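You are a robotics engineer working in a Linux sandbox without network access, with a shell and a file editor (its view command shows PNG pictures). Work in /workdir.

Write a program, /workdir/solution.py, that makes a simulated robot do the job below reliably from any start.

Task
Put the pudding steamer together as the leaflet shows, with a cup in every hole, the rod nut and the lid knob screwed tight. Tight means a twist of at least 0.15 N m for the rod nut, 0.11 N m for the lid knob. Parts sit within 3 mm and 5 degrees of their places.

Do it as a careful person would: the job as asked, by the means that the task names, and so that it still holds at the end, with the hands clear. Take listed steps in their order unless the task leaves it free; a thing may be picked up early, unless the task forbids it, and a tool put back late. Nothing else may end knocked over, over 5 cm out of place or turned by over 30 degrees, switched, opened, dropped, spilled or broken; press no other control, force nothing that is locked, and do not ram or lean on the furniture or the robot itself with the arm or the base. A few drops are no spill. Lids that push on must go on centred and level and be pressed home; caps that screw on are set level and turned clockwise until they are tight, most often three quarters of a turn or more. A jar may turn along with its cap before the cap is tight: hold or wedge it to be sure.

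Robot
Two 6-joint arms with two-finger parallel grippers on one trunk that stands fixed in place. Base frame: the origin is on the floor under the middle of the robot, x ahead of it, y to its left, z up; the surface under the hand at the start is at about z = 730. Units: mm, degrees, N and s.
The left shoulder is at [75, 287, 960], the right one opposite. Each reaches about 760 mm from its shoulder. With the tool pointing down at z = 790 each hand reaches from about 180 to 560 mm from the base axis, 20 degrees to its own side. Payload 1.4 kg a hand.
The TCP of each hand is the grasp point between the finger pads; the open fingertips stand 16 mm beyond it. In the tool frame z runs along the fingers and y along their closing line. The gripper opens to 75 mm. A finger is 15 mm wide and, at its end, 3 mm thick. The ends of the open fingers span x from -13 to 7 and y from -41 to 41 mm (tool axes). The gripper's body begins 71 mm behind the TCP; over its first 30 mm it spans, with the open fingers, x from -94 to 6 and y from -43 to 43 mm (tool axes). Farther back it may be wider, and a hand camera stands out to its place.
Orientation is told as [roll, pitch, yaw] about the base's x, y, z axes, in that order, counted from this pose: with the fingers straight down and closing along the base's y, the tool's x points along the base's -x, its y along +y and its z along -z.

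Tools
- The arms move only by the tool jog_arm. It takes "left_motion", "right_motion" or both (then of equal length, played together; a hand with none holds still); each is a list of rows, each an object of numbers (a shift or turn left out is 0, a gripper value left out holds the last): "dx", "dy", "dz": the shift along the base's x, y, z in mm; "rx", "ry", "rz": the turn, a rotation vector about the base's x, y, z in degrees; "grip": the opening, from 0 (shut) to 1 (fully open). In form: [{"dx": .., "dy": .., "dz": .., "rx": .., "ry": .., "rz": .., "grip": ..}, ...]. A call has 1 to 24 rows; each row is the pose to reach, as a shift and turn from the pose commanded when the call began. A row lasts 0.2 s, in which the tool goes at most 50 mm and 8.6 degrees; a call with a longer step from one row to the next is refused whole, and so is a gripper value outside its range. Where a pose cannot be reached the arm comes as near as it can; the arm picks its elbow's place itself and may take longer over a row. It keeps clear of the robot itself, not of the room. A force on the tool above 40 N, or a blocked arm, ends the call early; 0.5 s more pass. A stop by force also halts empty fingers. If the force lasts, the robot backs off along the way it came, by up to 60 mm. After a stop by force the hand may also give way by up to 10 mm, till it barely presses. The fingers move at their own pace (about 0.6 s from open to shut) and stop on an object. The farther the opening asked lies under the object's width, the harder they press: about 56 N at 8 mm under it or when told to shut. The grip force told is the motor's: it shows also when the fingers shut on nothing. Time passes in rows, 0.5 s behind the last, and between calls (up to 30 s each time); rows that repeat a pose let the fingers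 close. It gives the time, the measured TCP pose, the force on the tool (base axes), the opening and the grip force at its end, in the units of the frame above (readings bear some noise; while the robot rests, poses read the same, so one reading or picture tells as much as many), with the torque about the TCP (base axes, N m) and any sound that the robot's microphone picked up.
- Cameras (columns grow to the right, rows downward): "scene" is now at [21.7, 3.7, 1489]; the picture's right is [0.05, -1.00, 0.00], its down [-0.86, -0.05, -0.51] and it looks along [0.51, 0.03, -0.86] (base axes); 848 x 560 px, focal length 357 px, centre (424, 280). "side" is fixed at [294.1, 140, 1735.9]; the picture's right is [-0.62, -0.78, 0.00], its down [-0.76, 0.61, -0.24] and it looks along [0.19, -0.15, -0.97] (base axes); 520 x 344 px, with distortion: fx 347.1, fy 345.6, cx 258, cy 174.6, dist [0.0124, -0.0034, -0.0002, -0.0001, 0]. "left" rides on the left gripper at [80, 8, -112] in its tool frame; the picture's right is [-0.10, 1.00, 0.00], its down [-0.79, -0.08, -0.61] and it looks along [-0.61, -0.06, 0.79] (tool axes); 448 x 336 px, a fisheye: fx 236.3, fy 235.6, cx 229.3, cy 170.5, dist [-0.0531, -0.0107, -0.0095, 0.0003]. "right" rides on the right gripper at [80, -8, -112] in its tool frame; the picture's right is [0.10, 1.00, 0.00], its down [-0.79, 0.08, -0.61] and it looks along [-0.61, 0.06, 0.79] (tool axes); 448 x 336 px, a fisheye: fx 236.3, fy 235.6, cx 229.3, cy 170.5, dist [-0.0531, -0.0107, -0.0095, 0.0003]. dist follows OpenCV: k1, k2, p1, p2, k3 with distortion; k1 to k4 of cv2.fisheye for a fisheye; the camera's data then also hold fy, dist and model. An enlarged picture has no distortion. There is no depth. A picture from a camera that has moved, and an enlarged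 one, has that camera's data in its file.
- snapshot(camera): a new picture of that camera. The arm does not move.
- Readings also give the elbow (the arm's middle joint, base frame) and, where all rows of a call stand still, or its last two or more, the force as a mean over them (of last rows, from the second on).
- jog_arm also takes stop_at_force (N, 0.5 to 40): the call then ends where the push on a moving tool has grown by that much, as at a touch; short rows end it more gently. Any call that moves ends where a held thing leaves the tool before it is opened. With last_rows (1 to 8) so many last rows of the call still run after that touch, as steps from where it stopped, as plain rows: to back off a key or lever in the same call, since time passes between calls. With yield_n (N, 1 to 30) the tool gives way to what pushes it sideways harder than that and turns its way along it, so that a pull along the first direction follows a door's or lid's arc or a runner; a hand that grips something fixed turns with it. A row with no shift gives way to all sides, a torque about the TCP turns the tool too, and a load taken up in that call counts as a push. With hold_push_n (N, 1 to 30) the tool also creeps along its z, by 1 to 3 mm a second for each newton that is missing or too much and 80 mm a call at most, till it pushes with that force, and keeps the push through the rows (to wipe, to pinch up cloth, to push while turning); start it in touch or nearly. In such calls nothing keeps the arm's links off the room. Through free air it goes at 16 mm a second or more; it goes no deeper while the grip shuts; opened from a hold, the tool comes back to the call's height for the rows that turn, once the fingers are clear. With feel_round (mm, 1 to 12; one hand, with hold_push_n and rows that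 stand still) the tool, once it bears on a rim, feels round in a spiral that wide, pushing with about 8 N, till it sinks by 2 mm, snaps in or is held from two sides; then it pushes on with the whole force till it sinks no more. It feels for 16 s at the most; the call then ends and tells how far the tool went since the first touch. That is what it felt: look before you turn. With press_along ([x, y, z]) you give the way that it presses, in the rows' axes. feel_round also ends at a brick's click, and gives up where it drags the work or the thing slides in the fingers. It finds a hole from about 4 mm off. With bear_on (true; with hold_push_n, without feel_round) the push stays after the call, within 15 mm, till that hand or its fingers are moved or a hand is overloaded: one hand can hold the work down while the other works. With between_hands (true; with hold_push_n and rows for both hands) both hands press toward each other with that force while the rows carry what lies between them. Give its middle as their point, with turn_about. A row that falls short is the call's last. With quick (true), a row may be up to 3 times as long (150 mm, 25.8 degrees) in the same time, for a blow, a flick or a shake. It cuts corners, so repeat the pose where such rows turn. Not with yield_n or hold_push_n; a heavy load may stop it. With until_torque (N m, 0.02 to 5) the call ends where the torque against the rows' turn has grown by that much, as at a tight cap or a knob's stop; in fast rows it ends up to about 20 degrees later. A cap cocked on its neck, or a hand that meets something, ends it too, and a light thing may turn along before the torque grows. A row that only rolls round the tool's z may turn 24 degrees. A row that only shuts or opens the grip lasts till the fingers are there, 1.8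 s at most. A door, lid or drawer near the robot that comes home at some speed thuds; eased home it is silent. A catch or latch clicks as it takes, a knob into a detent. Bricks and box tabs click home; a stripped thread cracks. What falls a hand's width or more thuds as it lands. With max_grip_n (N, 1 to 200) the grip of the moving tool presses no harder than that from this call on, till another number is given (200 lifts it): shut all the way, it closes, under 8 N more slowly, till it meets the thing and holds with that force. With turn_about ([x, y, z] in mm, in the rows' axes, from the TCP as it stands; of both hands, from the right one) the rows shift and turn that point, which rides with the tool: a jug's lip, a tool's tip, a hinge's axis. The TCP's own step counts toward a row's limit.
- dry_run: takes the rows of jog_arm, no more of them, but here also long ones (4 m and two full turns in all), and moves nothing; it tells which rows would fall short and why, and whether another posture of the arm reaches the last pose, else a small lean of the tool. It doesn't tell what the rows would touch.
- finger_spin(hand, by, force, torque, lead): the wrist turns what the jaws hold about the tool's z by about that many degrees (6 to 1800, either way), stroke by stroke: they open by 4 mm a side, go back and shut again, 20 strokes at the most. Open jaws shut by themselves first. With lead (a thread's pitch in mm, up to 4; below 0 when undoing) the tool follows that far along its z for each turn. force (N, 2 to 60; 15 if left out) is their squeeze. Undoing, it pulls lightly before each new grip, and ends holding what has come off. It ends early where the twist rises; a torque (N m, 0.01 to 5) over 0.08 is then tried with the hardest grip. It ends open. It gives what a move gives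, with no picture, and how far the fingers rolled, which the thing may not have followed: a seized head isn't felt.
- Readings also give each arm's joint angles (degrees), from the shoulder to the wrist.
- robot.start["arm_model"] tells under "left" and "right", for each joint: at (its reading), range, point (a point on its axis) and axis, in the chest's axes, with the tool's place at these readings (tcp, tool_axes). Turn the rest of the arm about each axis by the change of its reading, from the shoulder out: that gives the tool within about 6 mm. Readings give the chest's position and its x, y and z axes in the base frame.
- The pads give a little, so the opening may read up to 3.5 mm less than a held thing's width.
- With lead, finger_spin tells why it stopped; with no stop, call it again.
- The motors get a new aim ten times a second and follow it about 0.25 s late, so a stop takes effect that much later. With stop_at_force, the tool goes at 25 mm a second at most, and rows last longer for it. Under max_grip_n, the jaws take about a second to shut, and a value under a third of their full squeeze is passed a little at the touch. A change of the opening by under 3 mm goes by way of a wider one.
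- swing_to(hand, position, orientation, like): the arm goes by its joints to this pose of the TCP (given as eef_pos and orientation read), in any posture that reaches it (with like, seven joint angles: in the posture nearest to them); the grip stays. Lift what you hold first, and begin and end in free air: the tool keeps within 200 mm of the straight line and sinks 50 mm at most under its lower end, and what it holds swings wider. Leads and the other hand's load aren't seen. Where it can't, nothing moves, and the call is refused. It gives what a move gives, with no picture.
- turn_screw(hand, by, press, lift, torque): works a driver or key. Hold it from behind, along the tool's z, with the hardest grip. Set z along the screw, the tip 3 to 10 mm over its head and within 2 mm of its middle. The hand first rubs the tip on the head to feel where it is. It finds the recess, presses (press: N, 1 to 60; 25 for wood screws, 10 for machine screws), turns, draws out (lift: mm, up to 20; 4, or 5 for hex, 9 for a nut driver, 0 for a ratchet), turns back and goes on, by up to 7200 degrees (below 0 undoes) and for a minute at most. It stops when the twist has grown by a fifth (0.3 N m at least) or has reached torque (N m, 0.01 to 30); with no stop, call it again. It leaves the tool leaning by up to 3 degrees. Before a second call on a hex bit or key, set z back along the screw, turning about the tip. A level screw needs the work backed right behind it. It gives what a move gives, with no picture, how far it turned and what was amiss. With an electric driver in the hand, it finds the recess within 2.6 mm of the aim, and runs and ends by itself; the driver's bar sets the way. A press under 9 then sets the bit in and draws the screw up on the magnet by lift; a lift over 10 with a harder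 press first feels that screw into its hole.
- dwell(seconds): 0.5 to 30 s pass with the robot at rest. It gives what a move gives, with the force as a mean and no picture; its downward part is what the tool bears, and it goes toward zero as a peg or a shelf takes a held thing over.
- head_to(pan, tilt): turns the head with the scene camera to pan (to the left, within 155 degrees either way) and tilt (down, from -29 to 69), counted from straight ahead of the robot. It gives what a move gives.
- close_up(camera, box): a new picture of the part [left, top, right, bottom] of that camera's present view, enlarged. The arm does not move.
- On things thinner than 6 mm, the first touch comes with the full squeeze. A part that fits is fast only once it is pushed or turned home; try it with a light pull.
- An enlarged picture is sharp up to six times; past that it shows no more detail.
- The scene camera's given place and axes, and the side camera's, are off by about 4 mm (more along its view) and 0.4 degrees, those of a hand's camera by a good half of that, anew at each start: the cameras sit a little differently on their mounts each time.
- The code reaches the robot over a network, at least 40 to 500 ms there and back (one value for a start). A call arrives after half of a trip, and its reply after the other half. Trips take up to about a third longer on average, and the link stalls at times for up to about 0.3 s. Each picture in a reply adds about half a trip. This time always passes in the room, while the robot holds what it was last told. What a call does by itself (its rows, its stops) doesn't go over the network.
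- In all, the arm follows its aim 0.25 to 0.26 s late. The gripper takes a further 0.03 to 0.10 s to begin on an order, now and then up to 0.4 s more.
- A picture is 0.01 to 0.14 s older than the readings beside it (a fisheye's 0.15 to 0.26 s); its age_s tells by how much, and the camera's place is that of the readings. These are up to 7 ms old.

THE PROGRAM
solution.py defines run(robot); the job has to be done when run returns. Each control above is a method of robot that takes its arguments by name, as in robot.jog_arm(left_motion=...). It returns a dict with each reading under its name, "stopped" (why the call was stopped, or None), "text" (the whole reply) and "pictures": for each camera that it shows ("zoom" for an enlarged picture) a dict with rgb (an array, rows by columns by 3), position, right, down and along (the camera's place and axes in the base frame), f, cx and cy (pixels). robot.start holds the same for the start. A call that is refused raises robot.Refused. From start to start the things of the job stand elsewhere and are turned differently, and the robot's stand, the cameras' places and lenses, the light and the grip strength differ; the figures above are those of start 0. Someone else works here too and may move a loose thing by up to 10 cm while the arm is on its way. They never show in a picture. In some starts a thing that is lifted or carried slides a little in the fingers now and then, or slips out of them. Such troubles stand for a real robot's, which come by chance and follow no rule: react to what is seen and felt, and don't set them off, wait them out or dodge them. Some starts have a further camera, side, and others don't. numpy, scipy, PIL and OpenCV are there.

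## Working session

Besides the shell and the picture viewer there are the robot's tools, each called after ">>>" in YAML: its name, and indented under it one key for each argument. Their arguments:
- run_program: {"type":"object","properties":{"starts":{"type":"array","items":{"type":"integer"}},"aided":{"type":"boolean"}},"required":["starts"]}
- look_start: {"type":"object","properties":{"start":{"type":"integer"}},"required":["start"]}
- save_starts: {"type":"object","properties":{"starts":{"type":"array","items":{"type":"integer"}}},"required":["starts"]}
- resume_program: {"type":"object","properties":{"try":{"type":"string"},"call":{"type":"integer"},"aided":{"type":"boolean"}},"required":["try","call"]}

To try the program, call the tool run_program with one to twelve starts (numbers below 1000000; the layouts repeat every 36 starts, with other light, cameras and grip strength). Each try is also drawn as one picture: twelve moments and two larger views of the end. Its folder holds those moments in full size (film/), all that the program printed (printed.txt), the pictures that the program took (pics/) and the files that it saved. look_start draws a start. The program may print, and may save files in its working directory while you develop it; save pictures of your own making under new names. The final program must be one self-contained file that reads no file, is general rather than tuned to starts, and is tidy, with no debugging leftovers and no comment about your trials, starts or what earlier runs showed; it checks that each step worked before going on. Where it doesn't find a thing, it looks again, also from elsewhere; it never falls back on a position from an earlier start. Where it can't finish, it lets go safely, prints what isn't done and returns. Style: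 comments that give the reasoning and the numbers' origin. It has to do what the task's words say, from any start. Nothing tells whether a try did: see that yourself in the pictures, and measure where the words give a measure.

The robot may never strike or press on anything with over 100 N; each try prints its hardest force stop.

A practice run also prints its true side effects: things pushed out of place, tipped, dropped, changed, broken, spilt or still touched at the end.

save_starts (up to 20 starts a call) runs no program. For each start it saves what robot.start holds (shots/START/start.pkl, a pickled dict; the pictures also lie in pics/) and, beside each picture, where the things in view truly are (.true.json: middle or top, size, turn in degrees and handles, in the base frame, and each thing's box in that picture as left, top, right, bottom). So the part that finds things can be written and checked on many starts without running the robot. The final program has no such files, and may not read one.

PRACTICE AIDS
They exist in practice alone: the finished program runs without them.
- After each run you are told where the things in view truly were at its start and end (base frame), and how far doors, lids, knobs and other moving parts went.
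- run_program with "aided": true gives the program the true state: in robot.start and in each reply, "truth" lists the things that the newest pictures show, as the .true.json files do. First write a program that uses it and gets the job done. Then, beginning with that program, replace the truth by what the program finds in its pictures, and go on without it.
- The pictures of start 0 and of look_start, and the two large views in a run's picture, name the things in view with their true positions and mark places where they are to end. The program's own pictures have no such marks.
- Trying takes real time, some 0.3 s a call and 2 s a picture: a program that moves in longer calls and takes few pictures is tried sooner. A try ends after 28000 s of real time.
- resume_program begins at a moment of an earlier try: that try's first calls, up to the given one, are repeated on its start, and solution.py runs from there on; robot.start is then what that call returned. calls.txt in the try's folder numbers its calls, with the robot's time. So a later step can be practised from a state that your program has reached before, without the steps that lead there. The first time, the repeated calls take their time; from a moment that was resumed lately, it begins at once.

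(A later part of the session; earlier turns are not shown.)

```bash
cd /workdir; sed -n 1,260p src/s8_hands.py
```

```text
# ======================================================================================
# Picking parts up and putting them down, with a look before each touch and one after it.
# ======================================================================================

# Where a part is tried next when it does not go in: mm along the camera's line of sight, which is
# the least sure, and across it. The chamfers take up about 1.3 mm.
TRIES = [(0, 0), (-1.7, 0), (1.7, 0), (-3.4, 0), (3.4, 0), (0, 1.7), (0, -1.7), (-1.7, -1.7), (1.7, 1.7), (-1.7, 1.7), (1.7, -1.7)]

TWIST_MARGIN = 0.06  # the wrist's friction adds up to 0.04 N m to the reading, and the rest is for its noise
OFF_CENTRE = 1.2  # of the 3 mm allowed; the cameras tell it to about 0.7 mm
OUT_OF_LINE = 2.5  # of the 5 degrees allowed; the cameras tell it to about 1 degree

# Places for a hand to look from, above all parts: the arm's turn outward from the board's middle, its reach,
# the height over the table, the hand's own turn outward, and its pitch.
NEAR_VIEWS = [(15, 340, 185, 0, 5), (5, 420, 175, -25, 25), (0, 370, 160, 35, 20)]
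FAR_VIEWS = [(35, 450, 170, -70, 10), (0, 440, 170, 0, 15), (10, 440, 170, 70, 10)]


class Hands:
    def __init__(self, link, scene):
        self.link, self.scene = link, scene
        self.arms = [Arm(link, name) for name in ("left", "right")]
        self.planner = Planner(scene, self.arms)

    # ---- looking ----

    def pictures(self, arm, focus=()):
        """A picture of the hand's camera and, if points are given, an enlarged one that holds them.
        The joints sometimes creep on for a second after a move, and the pictures are then taken again."""
        for _ in range(5):
            before = arm.read()
            pictures = [Picture(self.link.snapshot(arm.name))]
            pixels = pictures[0].project(carry(inverse(arm.pose() @ arm.mount), np.reshape(focus, (-1, 3))))
            pixels = pixels[pictures[0].inside(pixels, -40)]
            if len(pixels):
                half = np.clip(np.ptp(pixels, axis=0).max() / 2 + 12, 38, 130)
                middle = np.clip((pixels.min(0) + pixels.max(0)) / 2, half, [447 - half, 335 - half])
                pictures.append(Picture(self.link.close_up(arm.name, np.r_[middle - half, middle + half])))
            if length(step_between(before, arm.read())) < 0.3:
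                break
        return pictures

    def find_fingers(self, arm):
        """Measure where the camera sits from the fingers' outline: its given place is off by 2 to 4 mm."""
        tips = carry(arm.pose(), [[5, -50, 16], [5, 50, 16], [5, 0, -25]])
        camera, fingers = Body(arm.mount), Body(np.eye(4), shape=Gripper(arm.opening()))
        fit = Fit(self.pictures(arm, tips), camera, [fingers], [Freedom([camera], [3, 3, 3, 0.25, 0.25, 0.25])])
        if fit.search().refine().support(fingers) < 0.5:
            return False
        arm.mount = fit.pose_of(camera)
        return True

    def locate(self, arm, pictures, freedoms=()):
        """Fit the camera to all known parts, and move those that have a freedom to where they are seen."""
        tool, before, slopes = arm.expect()
        camera = Body(tool @ arm.mount)
        screens = [Body(tool, shape=Gripper(arm.opening()))]
        if arm.held:
            screens.append(Body(tool @ arm.held.pose, arm.held.name))
        parts = [self.scene.board] + self.scene.parts
        root = np.linalg.cholesky(before)
        fit = Fit(pictures, camera, parts, [Freedom([camera] + screens, root, tool[:3, 3]), *freedoms], screens,
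                  [Freedom([part], part.doubt, part.middle()) for part in parts]).search().refine()
        if sum(fit.count(part) for part in parts if fit.support(part) > 0.5) < min(40, sum(map(fit.count, parts)) / 2 - 5):
            raise Trouble(f"the {arm.name} hand's camera does not show what was expected")
        arm.learn(slopes, before, root @ fit.state[:6], root @ fit.spread[:6, :6] @ root.T)
        for part in parts:
            part.pose = fit.pose_of(part, minor=False)
        return fit

    def look_at(self, arm, part, doubt, play=1.0):
        """See where a part at rest is and, if it is on the steamer, how that has moved."""
        freedoms = self.scene.play(play) * self.scene.in_pan(part) + [Freedom([part], doubt, part.middle())]
        support = self.locate(arm, self.pictures(arm, part.skin()), freedoms).support(part)
        if support < 0.45:
            raise Trouble(f"the {part.name} is not where it was expected: {support:.0%} of its edges are seen")

    def inspect_held(self, arm, pictures):
        """Fit the pose of the held part in the tool's axes, searching wider if it has slid in the fingers. The lid's
        mirroring wall misleads about its lean by up to 2 degrees, so it is taken to hang as before unless it has swung farther."""
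        held, fingers = arm.held, Body(np.eye(4), shape=Gripper(arm.opening()))
        if abs(arm.opening() - HANDLING[held.name].width) > 4.5:
            raise Trouble(f"the {held.name} has left the fingers")
        screens = [fingers] + [Body(inverse(arm.pose()) @ pan.pose, "pan") for pan in self.scene.stack()[:1]]

        def fitted(slide, pitch):
            roll = 0.2 if held.name == "lid" else 1.5
            freedom = Freedom([held], [slide, 0.7, slide, roll, pitch, roll], PINCH)
            return Fit(pictures, Body(arm.mount), [held], [freedom], screens).search().refine()

        fit = fitted(2, 3)
        for scale in (2.5, 4):
            if fit.support(held) < 0.65 and (wider := fitted(2 * scale, 3 * scale)).support(held) > fit.support(held) + 0.05:
                fit = wider
        if fit.support(held) < 0.35:
            raise Trouble(f"the {held.name} is not seen in the fingers")
        if held.name == "lid" and (abs(step_between(held.pose, fit.pose_of(held))) < 3).all():
            fit = fitted(2, 0.2)
        held.pose = fit.pose_of(held)

    def go_to_view(self, arm, turn_out, reach, rise, aside, pitch):
        yaw = heading(self.scene.board.place() - arm.shoulder) + turn_out * arm.side
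        place = (arm.shoulder + reach * toward(yaw)) * [1, 1, 0] + (TABLE + rise) * UP
        self.make_way(arm)
        self.travel(arm, pose(tool_axes(yaw + aside * arm.side, pitch), place), FULL_OPENING)

    def calibrate(self, arm):
        """Learn where an arm's camera sits, and the arm's errors."""
        fingers_found = False
        for view in NEAR_VIEWS:
            self.go_to_view(arm, *view)
            fingers_found = fingers_found or self.find_fingers(arm)
            self.locate(arm, self.pictures(arm))
        arm.calibrated = True

    def look_round(self):
        """Look for missing parts with the hands' cameras, which see behind what hides them from the head."""
        for arm, view in itertools.product(self.arms, FAR_VIEWS + NEAR_VIEWS[:1]):
            if self.scene.missing():
                self.go_to_view(arm, *view)
                pictures = self.pictures(arm)
                self.locate(arm, pictures)
                camera, fingers = Body(arm.pose() @ arm.mount), Body(arm.pose(), shape=Gripper(arm.opening()))
                survey = Survey(self.scene, pictures[0], camera, self.scene.parts, [fingers])
                self.scene.parts += survey.search(self.scene.missing(), lambda part: self.pictures(arm, part.skin())[-1])

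    # ---- moving ----

    @staticmethod
    def lifted(arm, tool, height):
        """The pose raised to this height, and drawn in toward the shoulder if it is out of reach there."""
        inward = unit((arm.shoulder - tool[:3, 3]) * [1, 1, 0])
        for draw in range(0, 120, 10):
            raised = shifted(tool, max(0, height - tool[2, 3]) * UP + draw * inward)
            if arm.reaches(raised, margin=1) and arm.reaches(raised, margin=0):
                return raised
        return tool

    def travel(self, arm, goal, grip=None):
        """Go up, across and down to the goal, so that the hand and what it holds pass over everything."""
        start = arm.pose()
        hang, reach = (HANDLING[arm.held.name].height + 15, arm.held.shape.radius + 60) if arm.held else (25, 110)
        height = max(self.scene.highest(start[:3, 3], goal[:3, 3], reach) + hang + 20, min(start[2, 3], goal[2, 3]))
        first, last = self.lifted(arm, start, height), self.lifted(arm, goal, height)
        rising = [joints for joints in map(arm.joints_for, arm.straight(start, first)) if joints is not None] or [arm.target]
        falling = arm.postures([goal] + arm.straight(goal, last))[::-1]
        across = []
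        for share in np.linspace(0, 1, 9)[1:-1]:
            joints = rising[-1] + share * (falling[0] - rising[-1])
            raised = arm.joints_for(self.lifted(arm, arm.true_pose(joints), height))
            across.append(joints if raised is None else raised)
        arm.follow(rising + across + falling, 30.0 if arm.held else 45.0, grip)

    def park(self, arm):
        """To the arm's own side, clear of the board and of the head's view. A held part stays upright."""
        axes = tool_axes(0, np.clip(upright_pitch(arm.held.pose), 0, 55) if arm.held else 0)
        goal = pose(axes, [270, 470 * arm.side, 990] + (axes - DOWN) @ HAND)
        if length(arm.pose()[:3, 3] - goal[:3, 3]) > 30:
            self.travel(arm, goal)

    def make_way(self, arm):
        for other in self.arms:
            if other is not arm:
                self.park(other)

    # ---- taking ----

    def approach(self, arm, part, hold):
        """Bring the open fingers round a part."""
        way, lean = way_off(part), 0 if abs(part.pose[2, 2]) > 0.9999 else 3
        doubt = np.array([2.5, 2.5, 0, lean, lean, 2 + lean])
        if self.scene.in_pan(part):
            doubt = np.array([0, 0, 1, 0, 0, 0]) if part in self.scene.stack() else np.array([2.5, 2.5, 2.5, 3, 3, 3])
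        above = headroom(part, part.pose @ inverse(hold))

        def tool(rise):
            return shifted(part.pose @ inverse(hold), rise * way)

        self.planner.attempt = (arm, part.name, tool(0)[:3, :3])
        self.make_way(arm)
        self.travel(arm, tool(above + RUN_UP), wide_opening(part.name))
        self.scene.ruled_out.append((part.name, part.middle()))
        self.look_at(arm, part, doubt, 2)
        self.scene.ruled_out.pop()
        for _ in range(3):
            arm.land(tool(above), point=PINCH)
            arm.sink(tool(0), 8.0)
            if not self.planner.blind(arm, tool(0)):
                self.look_at(arm, part, doubt / 2)
            miss = carry(inverse(tool(0)) @ arm.pose(), PINCH) - PINCH
            if (abs(miss) < [3, 4, 3]).all():  # a pad is 10 mm wide at its end, and the fingers centre the part
                return
            arm.slide(tool(above), 8.0)
        raise Trouble(f"the fingers came to rest {length(miss):.0f} mm from their place on the {part.name}")

    @staticmethod
    def pinch(arm, name, squeeze):
        for _ in range(2):  # the gripper is sometimes late
            arm.grip(0, squeeze)
            if arm.opening() < HANDLING[name].width + 2:
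                break
        if abs(arm.opening() - HANDLING[name].width) > 4.5:
            raise Trouble(f"the fingers closed to {arm.opening():.0f} mm on the {name}")

    def pick(self, part, move):
        arm, handling = move.arm, HANDLING[part.name]
        self.approach(arm, part, move.hold)
        self.pinch(arm, part.name, handling.squeeze)
        hold = inverse(arm.pose()) @ part.pose
        arm.held = Body(shifted(hold, [0, -carry(hold, handling.height * UP)[1], 0]), part.name)  # the fingers centre it
        self.scene.parts.remove(part)
        self.scene.last_held = part.name
        lifted = shifted(arm.pose(), 35 * UP)
        arm.slide(shifted(lifted, 35 * UP) if self.planner.blind(arm, lifted) else lifted, 8.0)
        self.inspect_held(arm, self.pictures(arm, carry(arm.pose(), arm.held.skin())))

    # ---- putting ----

    def let_go(self, arm, rest, opening):
        """Take off any push, open and rise. Returns the part, which should now have this pose."""
        part = Body(rest, arm.held.name)
        if arm.miss()[2] > 5:
            arm.slide(arm.pose(), 5.0)
        arm.grip(opening)
        arm.held = None
        self.scene.parts.append(part)
        arm.slide(shifted(arm.pose(), 40 * UP), 8.0)
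        return part

    def set_down(self, move):
        """Put the held part on a free spot of the board."""
        arm = move.arm
        goal = move.goal @ inverse(move.hold)
        goal = shifted(goal, (move.goal[2, 3] + (arm.held.shape.skin @ move.goal[2, :3]).min() - carry(goal, arm.held.skin())[:, 2].min()) * UP)
        self.travel(arm, shifted(goal, 25 * UP))
        self.locate(arm, self.pictures(arm))
        arm.land(shifted(goal, 10 * UP), 2.0, 2)
        arm.sink(shifted(goal, -2 * UP), 5.0)
        part = self.let_go(arm, move.rest, wide_opening(arm.held.name))
        self.look_at(arm, part, [4, 4, 0, 0, 0, 2 if standing(part) else 8])

    @staticmethod
    def pass_gate(arm, aim, look, top, play, threaded):
        """Lower the held part through a narrow place; aim gives the tool's pose for a shift from the seat.
        Returns the sideways shift with which it went in.

        Where the part is stopped tells how far the camera misjudges distances, and so also how far the aim is off
        along its line of sight. A threaded part sinks by only 4 to 6 mm, so it first taps the thread's end on purpose,
        and the camera has to confirm that it has sunk, rather than tipped in the fingers."""
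        def height():
            return (carry(arm.pose(), arm.held.place()) - carry(aim(shift), arm.held.place()))[2]

        sight = unit(aim(np.zeros(3))[:3, :3] @ (arm.held.place() - arm.mount[:3, 3]))
        ahead = unit(sight * [1, 1, 0])
        slope = length(sight[:2]) * -sight[2] / (sight[2] ** 2 + 1 / 9)  # least squares, with a touch three times as sure as the camera
        error = None
        for count, (forward, aside) in enumerate([(0, 5.5)] * threaded + TRIES):
            shift = (forward - slope * (error or 0)) * ahead + aside * np.cross(UP, ahead) + (top + (error or 0)) * UP
            arm.land(aim(shift + 4.5 * UP), play, 5, arm.held.place())
            for depth in (8,) if aside > 5 else (10, 14):
```

```bash
cd /workdir; cat src/s5_survey.py; cat dev/aid.py
```

```text
# ======================================================================================
# Finding the parts with the head's camera. Colour tells where something lies, and the
# edges tell what it is and how it lies.
# ======================================================================================

TILE = np.array([212, 140])  # a part of the head's picture that comes back enlarged four times


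def warmth(picture):
    """The logarithm of red over blue. Its differences do not depend on light or colour cast."""
    logs = np.log(cv2.GaussianBlur(picture.rgb.astype(np.float32), (0, 0), 1.0) + 3)
    return logs[..., 0] - logs[..., 2]


def level_grid(frame, near, far, half_width, spacing):
    """Points on a level rectangle that runs along a frame's x."""
    x, y = np.meshgrid(np.arange(near, far, spacing), np.arange(-half_width, half_width, spacing), indexing="ij")
    return carry(frame, np.dstack([x, y, 0 * x]))


def seen_at(picture, camera, image, points):
    """What an image of the picture's size shows at these points."""
    return sample(image, picture.project(carry(inverse(camera.pose), points)))


def find_board(picture, camera):
    """The board is the one large blue thing on the table."""
    grid = level_grid(pose(place=(TABLE + BOARD_THICKNESS) * UP), 100, 1000, 700, 4.0)
    view = seen_at(picture, camera, warmth(picture), grid)
    blue = np.float32(view < np.percentile(view, 3) + 0.25)
    size = np.int32(BOARD_HALF[::-1] / 2)
    filled = 2 * cv2.boxFilter(blue, -1, tuple(size), normalize=False) - cv2.boxFilter(blue, -1, tuple(size + 16), normalize=False)
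    board = Body(pose(place=grid[np.unravel_index(filled.argmax(), filled.shape)]), "board")
    fit = Fit([picture], camera, [board], [Freedom([board], [12, 12, 0, 0, 0, 3])]).search().refine()
    if fit.support(board) < 0.4:
        raise Trouble("the board is not in sight")
    board.pose = fit.pose_of(board)
    return board


def mosaic(link, wide, camera, points):
    """One enlarged picture that holds all these points, put together from close-ups of the head's picture."""
    pixels = wide.project(carry(inverse(camera.pose), points))
    size = np.array([wide.width, wide.height])
    count = np.minimum(np.ceil(np.ptp(pixels, axis=0) / TILE), size // TILE).astype(int)
    corner = np.clip((pixels.min(0) + pixels.max(0) - count * TILE) / 2, 0, size - count * TILE).astype(int)
    tiles = []
    for row, column in np.ndindex(*count[::-1]):
        left, top = corner + TILE * [column, row]
        tile = link.close_up("scene", [left, top, left + TILE[0], top + TILE[1]])
        exposure = wide.rgb[top:top + TILE[1], left:left + TILE[0]].mean((0, 1)) / np.mean(tile["rgb"], (0, 1))
        tiles.append(dict(tile, rgb=tile["rgb"] * exposure))  # each close-up has an exposure of its own
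    rgb = np.vstack([np.hstack([tile["rgb"] for tile in tiles[k:k + count[0]]]) for k in range(0, len(tiles), count[0])])
    return Picture(dict(tiles[0], rgb=rgb * 130 / rgb.mean()))  # as bright as the edges' thresholds expect


STOCK = {"pan": 1, "lid": 1, "footed tier": 1, "flat tier": 1, "cup": 6, "knob": 1, "tube": 1, "nut": 1}
LARGE = ("pan", "lid", "footed tier", "flat tier")
# The height of the face that shows as a patch of colour; steel walls only mirror what they stand on.
FACES = {"pan": 40, "lid": 62, "footed tier": 26, "flat tier": 2, "cup": 28, "knob": 22, "tube": 38, "nut": 14}
PERIODS = {"pan": 180, "footed tier": 120, "flat tier": 120}  # after this turn they look the same again
# How a small part may lean: first as it lies on its side, then as it does on the board's edge.
LEANS = {"cup": (69, 180, 22, 45, 95), "knob": (70, 180, 90, 40), "tube": (90, 70), "nut": (90, 180, 50)}


def overlap(part, other):
    """Whether two parts that lie loose would be in each other."""
    smaller, larger = sorted((part, other), key=lambda body: body.shape.radius)
    near = length(part.middle() - other.middle()) < 0.7 * (part.shape.radius + other.shape.radius)
    return near or level_distance(smaller.middle(), larger.middle()) < larger.shape.radius or larger.distance(smaller.skin()) < -6


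class Survey:
    """The search for parts in one picture. Screens are other things that hide some of the table."""

    def __init__(self, scene, picture, camera, known, screens=()):
        self.scene, self.picture, self.camera, self.known, self.screens = scene, picture, camera, list(known), list(screens)
        self.eye = camera.pose[:3, 3]
        self.grid = level_grid(scene.board.pose, -BOARD_HALF[0] - 85, BOARD_HALF[0] + 130, BOARD_HALF[1] + 110, 2.0)
        self.in_sight = picture.inside(picture.project(carry(inverse(camera.pose), self.grid)))
        for screen in screens:
            back = inverse(screen.pose)
            self.in_sight[self.in_sight] = ~screen.shape.hides(carry(back, self.grid[self.in_sight]), carry(back, self.eye))
        warm = warmth(picture)
        warm -= np.median(seen_at(picture, camera, warm, self.grid)[self.in_sight & (scene.ground(self.grid) > TABLE)])
        # Against the board, grey things measure 0.17 to 0.6, the wood 0.86 and brass over 1.3. The opening
        # takes away the grey seam in which the board's blue and the wood's brown mix.
        grey = cv2.morphologyEx(np.float32((warm > 0.17) & (warm < 0.62)), cv2.MORPH_OPEN, np.ones((3, 3)))
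        self.grey, self.brass = (seen_at(picture, camera, cv2.blur(mask, (3, 3)), self.grid) * self.in_sight
                                 for mask in (grey, np.float32(warm > 1.3)))
        for part in known:
            self.explain(part)

    def cover(self, part):
        """The cells of the grid that a part hides."""
        points = part.skin()
        points = self.eye + (points - self.eye) * (self.grid[0, 0, 2] - self.eye[2]) / (points[:, 2:] - self.eye[2])
        cells = (points - self.grid[0, 0]) @ self.scene.board.pose[:3, 1::-1] / 2
        mask = cv2.fillConvexPoly(np.zeros_like(self.grey), cv2.convexHull(np.int32(np.round(cells))), 1)
        return cv2.dilate(mask, np.ones((3, 3)))

    def explain(self, part):
        rest = 1 - self.cover(part)
        self.grey, self.brass = self.grey * rest, self.brass * rest

    def clutter(self):
        """Points of the table beside the board that other things stand on: all that has not the hue of the wood in front of it."""
        logs = np.log(seen_at(self.picture, self.camera, cv2.blur(np.float32(self.picture.rgb), (5, 5)), self.grid) + 3)
        hue = logs - logs.mean(2, keepdims=True)
        other = np.float32(np.linalg.norm(hue - np.median(hue[10:30], axis=(0, 1)), axis=2) > 0.15)
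        other *= abs(carry(inverse(self.scene.board.pose), self.grid)[..., 1]) > BOARD_HALF[1] + 12
        for part in self.known:
            other *= 1 - self.cover(part)
        return self.grid[::3, ::3][cv2.morphologyEx(other, cv2.MORPH_OPEN, np.ones((7, 7)))[::3, ::3] > 0]

    def patches(self, mask, radii):
        """The middles of round patches with these radii, the clearest first."""
        merit = np.zeros_like(mask)
        for radius in radii:
            reach = np.hypot(*np.mgrid[-radius - 6:radius + 7, -radius - 6:radius + 7]) * 2
            disc, halo = np.float32(reach < radius), np.float32((reach > 1.25 * radius + 2) & (reach < 1.25 * radius + 12))
            merit = np.maximum(merit, np.sqrt(radius) * cv2.filter2D(mask, -1, disc / disc.sum() - 1.2 * halo / halo.sum()))
        for _ in range(14):
            cell = np.unravel_index(merit.argmax(), merit.shape)
            if merit[cell] < 0.6:
                return
            near = np.linalg.norm(self.grid - self.grid[cell], axis=2) < 1.2 * max(radii)
            merit[near] = 0
            yield self.grid[cell], near

    def settle(self, part):
        """Slide a part along the line of sight till it rests on what is under it."""
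        sight = unit(part.middle() - self.eye)
        shifts = np.arange(-40, 60, 1.0)[:, None] * sight / -sight[2]
        skin = part.skin()
        points = skin[skin[:, 2] < skin[:, 2].min() + 14] + shifts[:, None]
        gaps = (points[..., 2] - self.scene.ground(points, -2.5)).min(1)
        first = np.argmax(gaps < 0.5)
        part.pose = shifted(part.pose, shifts[first] + max(gaps[first], -0.5) * sight / -sight[2])
        return part

    def guesses(self, name, point, lean):
        """A part with this lean, turned every way, its patch of colour on the line of sight through the point."""
        period = 360 if lean % 180 else PERIODS.get(name, 1)
        for way in range(0, period, 5 if name in LARGE else 15):
            axes, middle = rz(way) @ ry(lean), SHAPES[name].height / 2
            face = middle * axes[:, 2] + (FACES[name] - middle) * abs(axes[2, 2]) * UP
            yield self.settle(Body(pose(axes, point - face), name))

    def fit(self, part, doubt, picture=None):
        near = [other for other in self.known if length(other.place() - part.place()) < 200]
        return Fit([picture or self.picture], self.camera, [part], [Freedom([part], doubt, part.middle())], near + self.screens + [self.scene.board])

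    def adjust(self, part, picture=None):
        """Bring a part that is placed within a few mm onto its edges. Returns the share of them that it meets."""
        # On the board's edge, the footed tier may tip as soon as a foot is over it, another large part once its middle is.
        may_tip = part.name == "footed tier" or (part.name in LARGE and self.scene.ground(part.place(), -8) == TABLE)
        upright = abs(part.pose[2, 2]) > 0.999 and not (may_tip and np.ptp(self.scene.ground(part.skin())) > 0)
        lean = 0 if upright else 7
        for search in (True, False):
            fit = self.fit(part, [2.5, 2.5, 0, lean, lean, 6 if part.name in PERIODS else lean], picture)
            fit = (fit.search() if search else fit).refine()
            part.pose = fit.pose_of(part)
            self.settle(part)
        part.doubt = np.array([1, 1, 0.3 + lean / 7, 0.2 + lean / 2, 0.2 + lean / 2, 1 + lean / 2])
        return fit.support(part) * min(1, fit.count(part) / 50)  # a few points in sight prove nothing

    def oddness(self, part):
        """How much speaks against a part's lying this way: parts mostly stand, and lean only on the board's edge."""
        odd = 0.25 * any(length(part.middle() - place) < 20 for name, place in self.scene.ruled_out if name == part.name)
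        odd += 0.12 * (abs(carry(inverse(self.scene.board.pose), part.middle())[1]) > BOARD_HALF[1] + 45)  # among other things
        if part.pose[2, 2] > 0.9999:
            return odd + 0.2 * (part.place()[2] - self.scene.ground(part.place()) > 4)
        if part.name in LARGE:
            return odd + 0.06
        if min(abs(lean_of(part.pose) - lean) for lean in LEANS[part.name][:2]) < 8:
            return odd + 0.06
        base = 2 * part.shape.outline[1, 0]  # with one side of this on the board, it leans the least
        propped = np.ptp(self.scene.ground(part.skin())) > 0 and lean_of(part.pose) > np.degrees(np.arcsin(BOARD_THICKNESS / base)) - 4
        return odd + (0.06 if propped else 0.3)

    def ranked(self, name, point, lean, reach):
        """Guesses near a point by how well they meet the coarse edges, each at its two best places."""
        steps = np.array(list(itertools.product(np.arange(-reach, reach + 1, 3.0 if name in LARGE else 1.5), repeat=2)))
        found = []
        for part in self.guesses(name, point, lean):
            fit = self.fit(part, [1, 1, 0, 0, 0, 0])
            fit.draw()
            scores = fit.score(steps, 3 if name in LARGE else 2, 0.3) * min(1, fit.count(part) / 40)
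            for _ in range(2):
                best = scores.argmax()
                found.append((scores[best], Body(shifted(part.pose, [*steps[best], 0]), name)))
                scores[np.linalg.norm(steps - steps[best], axis=1) < 3.5] = 0
        return sorted(found, key=lambda entry: -entry[0])

    def recognise(self, names, point, patch):
        """The part that best explains a patch of colour, and how well. Only a fit to the fine edges
        can tell the parts and their leans apart."""
        found = []
        for name in names:
            for lean in (0, *LEANS.get(name, ())):
                for _, part in self.ranked(name, point, lean, 24 if name in LARGE else 12)[:3]:
                    support = self.adjust(part)
                    left_over = (patch * (1 - self.cover(part))).sum() / (patch.sum() + 10)
                    found.append((support - left_over - self.oddness(part), part))
        return max(found, key=lambda entry: entry[0])

    def candidates(self, names, colour, radii, wanted):
        """What patches of colour may be; then, by edges alone, upright parts that are still wanted."""
        for point, near in self.patches(getattr(self, colour), radii):
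            missing, patch = [name for name in names if name in wanted], getattr(self, colour) * near
            if missing and patch.sum() > 5:
                yield self.recognise(missing, point, patch)
        for name in names:
            if name in wanted and name not in PERIODS:
                found = [self.ranked(name, point, 0, 24)[0] for point in self.grid[12::24, 12::24][self.in_sight[12::24, 12::24]]]
                for _, part in sorted(found, key=lambda entry: -entry[0])[:12]:
                    yield self.adjust(part) - self.oddness(part) - 0.05, part

    def confirm(self, part):
        """Whether a part still lies where it did."""
        seen = Body(part.pose, part.name)
        if self.adjust(seen) - self.oddness(seen) < 0.6:
            return False
        self.accept(seen, [part.name], [])
        return True

    def search(self, wanted, enlarge=None):
        """Look for these parts, the large ones first, as they may hide the others. Returns those found.
        In an enlarged picture a part meets 60 to 95 % of its edges, and other things rarely half of them.
        A plain picture cannot tell them apart, so enlarge then has to give an enlarged one of each candidate."""
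        found, wanted = [], list(wanted)
        for group in ((LARGE, "grey", (70,)), (("nut",), "brass", (11,)), (("cup", "knob", "tube"), "grey", (8, 15, 24))):
            doubtful = []
            for merit, part in self.candidates(*group, wanted):
                if enlarge and merit > 0.45:
                    merit = self.adjust(part, enlarge(part)) - self.oddness(part) - 0.1 if self.fits_in(part, wanted) else 0
                if merit > 0.65:
                    self.accept(part, wanted, found)
                elif merit > 0.45:
                    doubtful.append((merit, part))
            for _, part in sorted(doubtful, key=lambda entry: -entry[0]):
                self.accept(part, wanted, found)
        return found

    def fits_in(self, part, wanted):
        return part.name in wanted and not any(overlap(part, other) for other in self.known)

    def accept(self, part, wanted, found):
        if self.fits_in(part, wanted):
            wanted.remove(part.name)
            found.append(part)
            self.known.append(part)
            self.explain(part)
# development wrappers: logs, pictures of fits, states for resuming. Nothing here changes what the program does.
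from lib import *
import lib, functools, traceback
def fmt(w):
    if isinstance(w,np.ndarray): return '['+' '.join('%.1f'%x for x in w.ravel())+']'
    if isinstance(w,(float,np.floating)): return '%.2f'%w
    return str(w)
LOG=open('log.txt','w'); N=[0]; CALLS=[0]; STATE={'truth':None,'clock':0,'depth':0,'t0':time.time()}
def log(*words): LOG.write(f'{CALLS[0]:4d} '+'  '*STATE['depth']+' '.join(map(fmt,words))+'\n'); LOG.flush()
def caller(n=2):
    f=sys._getframe(n)
    while f.f_code.co_filename.endswith('aid.py') or f.f_code.co_name.startswith('<'): f=f.f_back
    return f.f_code.co_name
def note(what,fit):
    N[0]+=1; name=f'{CALLS[0]:04d}_{N[0]:03d}_{what}'
    moved=[f'{p.name[:4]}{fmt(step_between(p.pose,fit.pose_of(p,minor=False)))}' for p in fit.parts if p.name and np.abs(step_between(p.pose,fit.pose_of(p,minor=False))).max()>.8][:3]
    log('*',name,*(['cam',step_between(fit.camera.pose,fit.pose_of(fit.camera))] if what!='inspect_held' else []),*[f'{(p.name or "g")[:4]}:{fit.count(p)}:{fit.support(p):.2f}' for p in fit.parts if fit.count(p)>8],*moved)
    ims=[]
    for k,v in enumerate(fit.views):
        p=v['picture']; keep=p.rgb; p.rgb=np.uint8(np.clip(keep,0,255)); ims.append(overlay(fit,k,(448 if len(fit.views)>1 or p.height<500 else p.height)/p.height,r=.9)); p.rgb=keep
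    if ims: Image.fromarray(np.hstack(ims)).save(name+'.jpg',quality=85)
    al=[fit.camera]+fit.parts+fit.screens
    pickle.dump(dict(what=what,pics=[dict(p.raw,rgb=np.uint8(np.clip(p.raw['rgb'],0,255))) for p in fit.pictures],major=fit.major,cam=fit.camera.pose,camfit=fit.pose_of(fit.camera),parts=[(p.name,p.pose,fit.pose_of(p),p.doubt) for p in fit.parts],screens=[(p.name,p.pose,getattr(p.shape,'half',0)) for p in fit.screens],
        freedoms=[([al.index(b) for b in f.bodies if b in al],f.basis,f.pivot) for f in fit.freedoms],truth=STATE.get('truth')),open(name+'.pkl','wb'))
_refine=Fit.refine
def refine(self,*a,**k):
    r=_refine(self,*a,**k); who=caller()
    if who not in ('adjust','find_turn','find_board','tried'): note(who,self)
    return r
Fit.refine=refine
_pi=Picture.__init__
def pi(self,d): _pi(self,d); self.raw=d
Picture.__init__=pi
_call=Link.call
def call(self,control,**k):
    try: r=_call(self,control,**k)
    except Trouble as e: log('!! refused',e); raise
    CALLS[0]+=1; STATE['clock']=r.get('clock',STATE['clock'])
    if r.get('truth'): STATE['truth']=r['truth']
    odd=[l for l in r.get('text','').split('\n') if any(w in l.lower() for w in ('sound','hear','left the','slip','out of reach','microph'))]
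    if r.get('stopped') or odd: log('!!',control,r.get('stopped'),odd)
    return r
Link.call=call
def true_of(part):
    c=[t for t in STATE['truth'] or [] if NAMES.get(t['name'])==part.name]
    return min(c,key=lambda t:length(part.middle()-t['centre'])) if c else None
def versus(S,parts):
    out=[]
    for p in parts:
        t=true_of(p); out.append(f'{p.name[:4]}{fmt(p.middle())}l{lean_of(p.pose):.0f}'+(f' e{fmt(p.middle()-t["centre"])}t{t["tilt"]:.0f}' if t else ''))
    return '; '.join(out)
def desc(arm,tool): return f"{arm.name[0]}{np.degrees(np.arcsin(np.clip(tool[2,0],-1,1)))*-1:.0f}/{wrap(heading(tool[:3,1])-90-heading(tool[:3,3]-arm.shoulder)):.0f}"
def trace(cls,name,before=None,after=None,static=False):
    f=getattr(cls,name)
    def g(*a,**k):
        if before: log(name,*before(*a,**k)); STATE['depth']+=1
        try: r=f(*a,**k)
        except Trouble as e:
            if not getattr(e,'told',0): log('!! TROUBLE in',name,e); e.told=1
            raise
        finally: STATE['depth']-=bool(before)
        if after: log(name+'=',*after(r,*a,**k))
        return r
    setattr(cls,name,staticmethod(g) if static else g)
def feel(arm): return ('F',np.array(arm.reading('force')),'Tz',arm.reading('torque')[2],'w',arm.opening())
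trace(Arm,'land',None,lambda r,arm,goal,*a,**k:(caller(3),'miss',step_between(goal,arm.pose()),*feel(arm)))
trace(Arm,'slide',None,lambda r,arm,goal,*a,**k:(caller(3),goal[:3,3],'miss',step_between(goal,arm.pose()),*feel(arm)))
trace(Arm,'grip',None,lambda r,arm,*a,**k:(*a,*feel(arm)))
trace(Hands,'travel',None,lambda r,H,arm,goal,*a,**k:(desc(arm,goal),goal[:3,3],'miss',step_between(goal,arm.pose())))
trace(Hands,'pick',lambda H,p,m:(p.name,p.middle(),'lean',lean_of(p.pose),desc(m.arm,p.pose@inverse(m.hold)),'cost',m.cost))
trace(Hands,'put',lambda H,arm,seat:(seat.name,seat.place()),lambda r,H,arm,seat:(versus(H.scene,[H.scene.one('pan'),seat.part]),))
trace(Hands,'set_down',lambda H,m:(desc(m.arm,m.goal@inverse(m.hold)),m.goal[:3,3],lean_of(m.goal)))
trace(Hands,'pass_gate',lambda arm,aim,look,*a:a,lambda r,*a:(r,),static=True)
trace(Hands,'screw',lambda H,seat:(seat.name,))
trace(Hands,'tighten',lambda arm,tool,*a:a,lambda r,*a:r,static=True)
trace(Hands,'pull_pan',lambda H,pull:(pull,))
trace(Hands,'centre_tiers',lambda H,t:(t,H.tiers_off()))
trace(Hands,'see_stack',None,lambda r,H,*a:(H.tiers_off(),versus(H.scene,H.scene.stack()[:2])))
trace(Hands,'look_at',None,lambda r,H,arm,p,*a:(versus(H.scene,[p]),*[f'over seat {fmt(p.place()-s.place())}' for s in H.scene.seats if s.part is p]))
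trace(Hands,'calibrate',lambda H,arm:(arm.name,))
trace(Hands,'put_aside',lambda H,arm:(arm.name,))
trace(Hands,'go_to_view',None,None)
trace(Scene,'survey',lambda S,h:(),lambda r,S,h:(versus(S,S.parts),'MISSING',S.missing(h)))
trace(Scene,'search_stack',lambda S,p,n,*a,**k:(n,a,k))
_follow=Arm.follow
def follow(self,*a,**k):
    r=_follow(self,*a,**k)
    if caller() in ('tighten','screw','put'): log('follow',caller(),'press',k.get('press',0),'miss',self.miss(),*feel(self))
    return r
Arm.follow=follow
class Pk(pickle.Pickler):
    def persistent_id(s,o):
        if isinstance(o,Link): return 'link'
        if isinstance(o,Shape): return 'shape:'+next(n for n,x in SHAPES.items() if x is o)
class Up(pickle.Unpickler):
    def persistent_load(s,i): return s.link if i=='link' else SHAPES[i[6:]]
def checkpoint(job,what):
    log(f'===== {what} clock {STATE["clock"]:.0f} real {time.time()-STATE["t0"]:.0f}'); Pk(open(f'state_{CALLS[0]}.pkl','wb')).dump(job)
_step=Job.step
def step(self,seat): checkpoint(self,f'seat {self.scene.seats.index(seat)} {seat.name}'); return _step(self,seat)
Job.step=step
_stock=Job.take_stock
def take_stock(self,*a,**k): checkpoint(self,'take_stock'); return _stock(self,*a,**k)
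Job.take_stock=take_stock
def restore(folder,call,robot=None,link=None):
    u=Up(open(f'/workdir/runs/{folder}/state_{call}.pkl','rb')); u.link=link or Link(robot); CALLS[0]=call; job=u.load()
    job.hands.planner.__dict__.setdefault('failures',[]); job.hands.planner.__dict__.setdefault('movable',['nut','knob']); job.hands.planner.__dict__.setdefault('attempt',None); job.scene.__dict__.setdefault('last_held',None); job.scene.__dict__.setdefault('ruled_out',[]); job.scene.__dict__.setdefault('clutter',KDTree(np.zeros((0,2)))); return job
def dev_run(robot,resume=None,sure=True):
    try:
        if resume:
            job=restore(*resume,robot)
            job.sure=sure
            if not sure:
                for arm in job.hands.arms: arm.aim,arm.target,arm.way=arm.read(),arm.joints(),np.zeros(6)
        else: job=Job(robot)
        job.run()
    except Exception: log(traceback.format_exc()); raise
    finally: log(f'===== end clock {STATE["clock"]:.0f} real {time.time()-STATE["t0"]:.0f}')
def test_round():
    """once: forget the small parts and find them again from the hands"""
    f=Hands.look_round
    def g(self):
        Hands.look_round=f; keep=list(self.scene.parts)
        gone=[p for p in keep if p.name in ('nut','knob','tube')]+sorted([p for p in keep if p.name=='cup'],key=lambda p:-p.place()[0]-500*(lean_of(p.pose)>10))[:2]
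        self.scene.parts=[p for p in keep if p not in gone]; t=time.time(); log('ROUND gone',versus(self.scene,gone))
        f(self); log('ROUND found',versus(self.scene,[p for p in self.scene.parts if p not in keep]),'missing',self.scene.missing(),time.time()-t)
        self.scene.parts=keep
    Hands.look_round=g
    _s=Survey.search
    def search(self,wanted,*a):
        r=_s(self,wanted,*a)
        if self.screens:
            log('  round:',versus(self.scene,r)); pickle.dump((self.picture.raw,self.camera.pose,self.screens[0].pose,self.scene.board.pose,[(p.name,p.pose) for p in self.known if p not in r],wanted),open(f'round_{CALLS[0]}.pkl','wb'))
        return r
    Survey.search=search
trace(Hands,'line_up_tiers',lambda H:(H.scene.out_of_line(),true_line()),lambda r,H:(H.scene.out_of_line(),true_line()))
trace(Planner,'crank',None,lambda r,P,angle:(angle,r[0].place()-P.scene.one('flat tier').place(),desc(r[1],r[0].pose@inverse(r[2]))))
def true_line():
    T={NAMES.get(t['name']):t for t in STATE['truth'] or []}
    return 'true %.0f'%wrap(T['footed tier']['yaw']+1.5-T['flat tier']['yaw'],120) if 'footed tier' in T and 'flat tier' in T else ''
_see=Hands.see_stack
def see(self,*a):
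    _see(self,*a)
    if self.scene.seats[5].part and not self.scene.seats[9].part: log('   line',self.scene.out_of_line(),true_line())
Hands.see_stack=see
def test_line(angle):
    """once: crank the flat tier out of line first"""
    f=Hands.line_up_tiers; o=Scene.out_of_line
    def g(self):
        Hands.line_up_tiers=f; log('FORCED',angle,'before',o(self.scene),true_line()); Scene.out_of_line=lambda s:wrap(o(s)+angle,120)
        try: f(self)
        finally: Scene.out_of_line=o
        f(self)
    Hands.line_up_tiers=g
```

```bash
cd /workdir; cat runs/051_start31/pics/729_scene.json; echo; cat runs/051_start31/pics/730_zoom.json; echo; cat dev/lib.py; sed -n 1,226p src/s3_vision.py
```

```text
{"position": [26.7, -0.1, 1494.5], "right": [-0.0006, -1.0, 0.0], "down": [-0.8196, 0.0005, -0.573], "along": [0.573, -0.0003, -0.8196], "f": 319.9, "cx": 424.0, "cy": 280.0, "age_s": 0.046}
{"position": [26.7, -0.1, 1494.5], "right": [-0.0006, -1.0, 0.0], "down": [-0.8196, 0.0005, -0.573], "along": [0.573, -0.0003, -0.8196], "f": 1279.7, "cx": 700.0, "cy": 388.0, "age_s": 0.041}
# loads the sections of the solution into this namespace
import glob as _g, pickle, time, sys, os
for _f in sorted(_g.glob('/workdir/src/s[0-9]*.py')):
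    exec(compile(open(_f).read(),_f,'exec'))
np.set_printoptions(precision=2,suppress=True,linewidth=170)
from PIL import Image
NAMES={'steamer pan':'pan','footed tier':'footed tier','spacer tube':'tube','flat tier':'flat tier','pudding cup':'cup','domed lid':'lid','rod nut':'nut','lid knob':'knob','steamer board':'board'}
def load(f): return pickle.load(open(f,'rb'))
def truth_parts(truth):
    out=[]
    for t in truth:
        n=NAMES.get(t['name'])
        if not n: continue
        c=np.array(t['centre'],float); z=t['foot_top_z'][0]
        if n=='board': b=Body(pose(rz(t['yaw']+90),[c[0],c[1],742]),n)
        else: b=Body(pose(rz(t['yaw']+(90 if 'tier' in n else 0)),[c[0],c[1],z]),n)
        b.tilt=t['tilt']; b.centre=c; out.append(b)
    return out
def overlay(fit,k=0,sc=1.0,crop=None,r=1.0):
    v=fit.views[k]; im=cv2.resize(v['picture'].rgb,None,fx=sc,fy=sc,interpolation=cv2.INTER_CUBIC)
    met=v.get('met',np.ones(len(v['pixels']),bool))
    for (u,w),m in zip(v['pixels'],met):
        cv2.circle(im,(int((u+.5)*sc*16-8),int((w+.5)*sc*16-8)),int(16*r),(0,255,0) if m else (255,0,0),-1,cv2.LINE_AA,4)
    if crop is not None:
        u,w=((v['pixels'].min(0)+v['pixels'].max(0))/2*sc).astype(int); im=np.array(Image.fromarray(im).crop((u-crop//2,w-crop//2,u+crop//2,w+crop//2)))
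    return im
def sheet(ims,cols,out='/tmp/m.png',labels=None):
    w=max(i.shape[1] for i in ims);h=max(i.shape[0] for i in ims); W=np.zeros((h*(-(-len(ims)//cols)),w*cols,3),np.uint8)
    for k,i in enumerate(ims):
        W[k//cols*h:k//cols*h+i.shape[0],k%cols*w:k%cols*w+i.shape[1]]=i
        if labels: cv2.putText(W,str(labels[k]),(k%cols*w+3,k//cols*h+13),cv2.FONT_HERSHEY_SIMPLEX,.45,(255,255,0),1,cv2.LINE_AA)
    Image.fromarray(W).save(out)
def section(pic,cam,frame,rmax,z0,z1,sc=10):
    """resample a picture on the axial plane of a part that faces the camera"""
    loc=carry(inverse(frame),cam[:3,3]); e=toward(heading(loc)+90)
    r,z=np.meshgrid(np.arange(-rmax,rmax,1/sc),np.arange(z1,z0,-1/sc))
    im=sample(pic.rgb,pic.project(carry(inverse(cam)@frame,r[...,None]*e+z[...,None]*UP)))
    return im
# ======================================================================================
# Seeing. Everything is measured in one way: the edges of known shapes are drawn into a
# picture, and the poses that are free are changed till they lie on the picture's edges.
# ======================================================================================

class Picture:
    """One picture with its lens, and its edges at several scales."""

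    def __init__(self, data):
        self.rgb = np.asarray(data["rgb"])
        self.height, self.width = self.rgb.shape[:2]
        self.focal = np.array([data["f"], data.get("fy", data["f"])], float)
        self.centre = np.array([data["cx"], data["cy"]], float) - 0.5  # told from a pixel's corner
        self.fisheye = data["dist"] if data.get("model") == "fisheye" else None
        left, _, right = np.linalg.svd(np.array([data["right"], data["down"], data["along"]]).T)
        self.pose = pose(left @ right, data["position"])
        # Brightness, and blue against red: the hue tells steel from the board and from wood
        # even where they are equally bright. Red and green weigh most, as the board is blue.
        red, green, blue = np.moveaxis(self.rgb.astype(np.float32), 2, 0)
        self.tones = np.dstack([0.5 * red + 0.4 * green + 0.1 * blue, 0.9 * (blue - red)])
        self.slopes = self.slopes_of(self.tones, 0.8)
        self.fields = {}

    @staticmethod
    def slopes_of(tones, blur):
        smooth = cv2.GaussianBlur(tones, (0, 0), blur)
        return np.dstack([cv2.Scharr(smooth, cv2.CV_32F, 1, 0), cv2.Scharr(smooth, cv2.CV_32F, 0, 1)]) / 32

    def field(self, level):
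        """Edge directions at 1 / 2^level of the size: two channels unsigned, two signed."""
        if level not in self.fields:
            tones = self.tones
            for _ in range(level):
                tones = cv2.pyrDown(tones)
            slopes = self.slopes_of(tones, 0.7)
            across, along = slopes[..., :2], slopes[..., 2:]
            power = (slopes ** 2).sum(2) + 4.0 ** 2  # grain gives slopes of up to about 4 levels a pixel
            field = np.dstack([(across ** 2 - along ** 2).sum(2) / power, 2 * (across * along).sum(2) / power,
                               across[..., 0] / np.sqrt(power), along[..., 0] / np.sqrt(power)])
            self.fields[level] = cv2.GaussianBlur(field, (0, 0), 0.8)
        return self.fields[level]

    def project(self, points):
        """Pixels of points given in the camera's axes; those out of the lens's field land far outside."""
        flat, depth = points[..., :2], points[..., 2:]
        if self.fisheye is None:
            return np.where(depth > 5, self.centre + self.focal * flat / np.maximum(depth, 5), -1e4)
        radius = np.linalg.norm(flat, axis=-1, keepdims=True) + 1e-9
        angle = np.arctan2(radius, depth)
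        bent = angle * (1 + sum(k * angle ** (2 * i + 2) for i, k in enumerate(self.fisheye)))
        return np.where(angle < 1.0, self.centre + self.focal * flat * bent / radius, -1e4)  # black from 1.03 rad on

    def inside(self, pixels, margin=3):
        return ((pixels > margin) & (pixels < [self.width - 1 - margin, self.height - 1 - margin])).all(-1)


def sample(image, pixels):
    """Values of an image at a two-dimensional array of pixels."""
    return cv2.remap(image, pixels.astype(np.float32), None, cv2.INTER_LINEAR, borderMode=cv2.BORDER_CONSTANT)


class Freedom:
    """How some bodies may have moved together: each column of the basis is one standard deviation."""

    def __init__(self, bodies, basis, pivot=None):
        self.bodies = bodies
        self.pivot = bodies[0].pose[:3, 3].copy() if pivot is None else pivot
        basis = np.asarray(basis, float)
        self.basis = np.diag(basis)[:, basis > 0] if basis.ndim == 1 else basis


class Fit:
    """The poses that make the drawn edges of some parts meet the edges in pictures from one camera.
    Screens only hide things. Minor freedoms are too small to be searched; they only take up small errors."""

    def __init__(self, pictures, camera, parts, freedoms, screens=(), minor=()):
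        self.pictures, self.camera, self.parts, self.screens = pictures, camera, list(parts), list(screens)
        self.freedoms, self.major = list(freedoms) + list(minor), len(freedoms)
        self.columns = np.cumsum([0] + [freedom.basis.shape[1] for freedom in self.freedoms])
        self.state = np.zeros(self.columns[-1])  # in standard deviations
        self.spread = np.eye(len(self.state))
        self.views = []

    def pose_of(self, body, minor=True):
        result = body.pose
        for index in reversed(range(len(self.freedoms) if minor else self.major)):
            freedom, state = self.freedoms[index], self.state[self.columns[index]:self.columns[index + 1]]
            if body in freedom.bodies:
                result = nudged(result, freedom.basis @ state, freedom.pivot)
        return result

    def draw(self):
        """Find the edge points in sight, their pixels, and how these move with the state."""
        camera = self.pose_of(self.camera)
        eye, to_camera = camera[:3, 3], inverse(camera)
        poses = {body: self.pose_of(body) for body in self.parts + self.screens}
        edges = [part.shape.edges_from(poses[part], eye) for part in self.parts]
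        owner = np.repeat(np.arange(len(edges)), [len(rows) for rows in edges])
        edges = np.concatenate(edges)
        wanted = np.any([picture.inside(picture.project(carry(to_camera, edges[:, PLACE])))
                         for picture in self.pictures], axis=0)
        for body, frame in poses.items():
            if body in self.parts and isinstance(body.shape, Gripper):
                continue  # only its outline is drawn
            back = inverse(frame)
            wanted[wanted] = ~body.shape.hides(carry(back, edges[wanted, PROBE]), carry(back, eye))
        edges, owner = edges[wanted], owner[wanted]
        motion = np.zeros((len(edges), 3, len(self.state)))
        for freedom, first, last in zip(self.freedoms, self.columns, self.columns[1:]):
            share = np.array([float(part in freedom.bodies) - (self.camera in freedom.bodies) for part in self.parts])
            lever = (edges[:, PLACE] - freedom.pivot)[:, :, None]
            swept = np.cross(np.radians(freedom.basis[3:])[None], lever, axis=1)
            motion[:, :, first:last] = share[owner, None, None] * (freedom.basis[:3] + swept)
        self.views = []
        for picture in self.pictures:
            pixels = picture.project(carry(to_camera, edges[:, PLACE]))
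            seen = picture.inside(pixels)
            rows, pixels = edges[seen], pixels[seen]
            lens = np.stack([picture.project(carry(to_camera, rows[:, PLACE] + 0.01 * axis)) - pixels
                             for axis in np.eye(3)], axis=2) / 0.01
            normal = unit(np.einsum("nij,nj->ni", lens, rows[:, TANGENT])) @ [[0, 1], [-1, 0]]
            normal *= np.where(np.einsum("ni,nij,nj->n", normal, lens, rows[:, INWARD]) < 0, -1, 1)[:, None]
            self.views.append(dict(picture=picture, pixels=pixels, normal=normal, owner=owner[seen],
                                   motion=lens @ motion[seen], edges=rows,
                                   noise=np.hypot(0.3, rows[:, SLACK] * np.linalg.norm(lens, axis=(1, 2)) / 1.4)))

    def score(self, steps, blur, shading=1.0):
        """How well edges of the right direction and shading lie under the drawn ones, for each trial step."""
        total, count = np.zeros(len(steps)), 0
        for view in self.views:
            if not len(view["pixels"]):
                continue
            every = slice(None, None, 1 + len(view["pixels"]) // 250)
            zoom = view["picture"].focal[0] / min(picture.focal[0] for picture in self.pictures)
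            level = int(np.clip(np.round(np.log2(blur * zoom)), 0, 4))
            pixels = view["pixels"][every] + np.einsum("nij,kj->kni", view["motion"][every], steps, optimize=True)
            x, y = view["normal"][every].T
            shade = shading * view["edges"][every, SHADE]
            wanted = np.stack([x * x - y * y, 2 * x * y, shade * x, shade * y], 1).astype(np.float32)
            total += sample(view["picture"].field(level), pixels / 2 ** level).reshape(len(steps), -1) @ wanted.ravel()
            count += len(wanted)
        return total / max(count, 1)

    def search(self):
        """Try random states from the whole doubt, then ever nearer round the best, on ever finer edges."""
        self.draw()
        widest = min(picture.focal[0] for picture in self.pictures)
        rows = np.concatenate([np.einsum("ni,nij->nj", view["normal"], view["motion"])
                               * widest / view["picture"].focal[0] for view in self.views])
        if len(rows) < 8:
            return self
        rows[:, self.columns[self.major]:] = 0
        power, ways = np.linalg.eigh(rows.T @ rows / len(rows))
        power, ways = power[-self.columns[self.major]:], ways[:, -self.columns[self.major]:]
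        effect = np.sqrt(np.maximum(power, 1e-9))  # pixels for one standard deviation along each way
        finest = widest / max(picture.focal[0] for picture in self.pictures)
        blur, seeds, width = max(effect.max() / 4, finest), np.zeros((1, len(effect))), 1.3 * np.ones(len(effect))
        tries = int(np.clip(150 * np.prod(np.maximum(effect / blur, 1)), 200, 5000))
        while True:
            steps = seeds[:, None] + RANDOM.normal(size=(len(seeds), tries, len(effect))) * width * (effect > blur / 3)
            steps[:, 0] = seeds
            steps = steps.reshape(-1, len(effect))
            merit = self.score(steps @ ways.T, blur) - 0.004 * ((self.state + steps @ ways.T) ** 2).sum(1)
            order = np.argsort(-merit)
            kept = [order[0]]
            for index in order[1:300]:
                if len(kept) < 8 and np.linalg.norm((steps[kept] - steps[index]) * effect, axis=1).min() > 1.5 * blur:
                    kept.append(index)
            if blur < 0.75 * finest:
                break
            seeds, tries, width, blur = steps[kept], 120, np.minimum(0.7, 0.6 * blur / effect), blur * 0.6
        self.state = self.state + ways @ steps[order[0]]
        return self

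    @staticmethod
    def match(view, reach):
        """Distance along each normal to the likeliest edge within reach, and that edge's strength."""
        offsets = np.linspace(-1, 1, 25) * reach[:, None]
        slopes = sample(view["picture"].slopes, view["pixels"][:, None] + offsets[..., None] * view["normal"][:, None])
        x, y = view["normal"].T[:, :, None, None]
        across, along = slopes[..., :2] * x + slopes[..., 2:] * y, slopes[..., 2:] * x - slopes[..., :2] * y
        strength = np.linalg.norm(across, axis=2)
        merit = np.sqrt(np.maximum(strength - np.linalg.norm(along, axis=2), 0))
        merit *= np.where(across[..., 0] * view["edges"][:, SHADE, None] < 0, 0.4, 1.0)
        merit *= np.exp(-(offsets / reach[:, None]) ** 2)
        peak = (strength[:, 1:-1] >= strength[:, :-2]) & (strength[:, 1:-1] > strength[:, 2:])
        best, each = (merit[:, 1:-1] * peak).argmax(1) + 1, np.arange(len(reach))
        before, at, after = (strength[each, best + k] for k in (-1, 0, 1))
        fine = np.clip(0.5 * (before - after) / (before - 2 * at + after - 1e-9), -1, 1) * reach / 12
        found = peak[each, best - 1] & (at > 1.5 * np.linalg.norm(along[each, best], axis=1))
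        return offsets[each, best] + fine, at * found

    def refine(self, reaches=(5, 3.5, 2.5, 2, 2)):
        """Least squares on the distances to the nearest edges; those far off count for little."""
        for reach in reaches:
            self.draw()
            self.views = [view for view in self.views if len(view["pixels"])]
            if not self.views:
                break
            for view in self.views:
                view["gap"], view["strength"] = self.match(view, reach + 1.5 * view["noise"])
                view["rows"] = np.einsum("ni,nij->nj", view["normal"], view["motion"])
            rows, gap, noise, strength, owner = (np.concatenate([view[key] for view in self.views])
                                                 for key in ("rows", "gap", "noise", "strength", "owner"))
            # A part's errors go together, so however many points it has, they count as 30 at most.
            trust = strength ** 2 / (strength ** 2 + 5.0 ** 2)
            trust *= np.minimum(1, 30 / (np.bincount(owner, trust) + 1e-9))[owner] / noise ** 2
            step = np.zeros(len(self.state))
            for tolerance in (0.6 * reach, 0.4 * reach, 0.25 * reach, 0.2 * reach):
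                weight = trust / (1 + ((gap - rows @ step) / (tolerance + 1.5 * noise)) ** 2) ** 2
                self.spread = np.linalg.inv(rows.T @ (rows * weight[:, None]) + np.eye(len(step)))
                step = self.spread @ (rows.T @ (weight * gap) - self.state)
            self.state = self.state + step
            for view in self.views:
                view["met"] = (view["strength"] > 2.5) & (abs(view["gap"] - view["rows"] @ step) < 0.4 + 1.5 * view["noise"])
        return self

    def count(self, part):
        return sum(int((view["owner"] == self.parts.index(part)).sum()) for view in self.views)

    def support(self, part):
        """The share of a part's edge points in sight that lie on an edge of the picture."""
        met = sum(int(view["met"][view["owner"] == self.parts.index(part)].sum()) for view in self.views)
        return met / max(self.count(part), 10)
```

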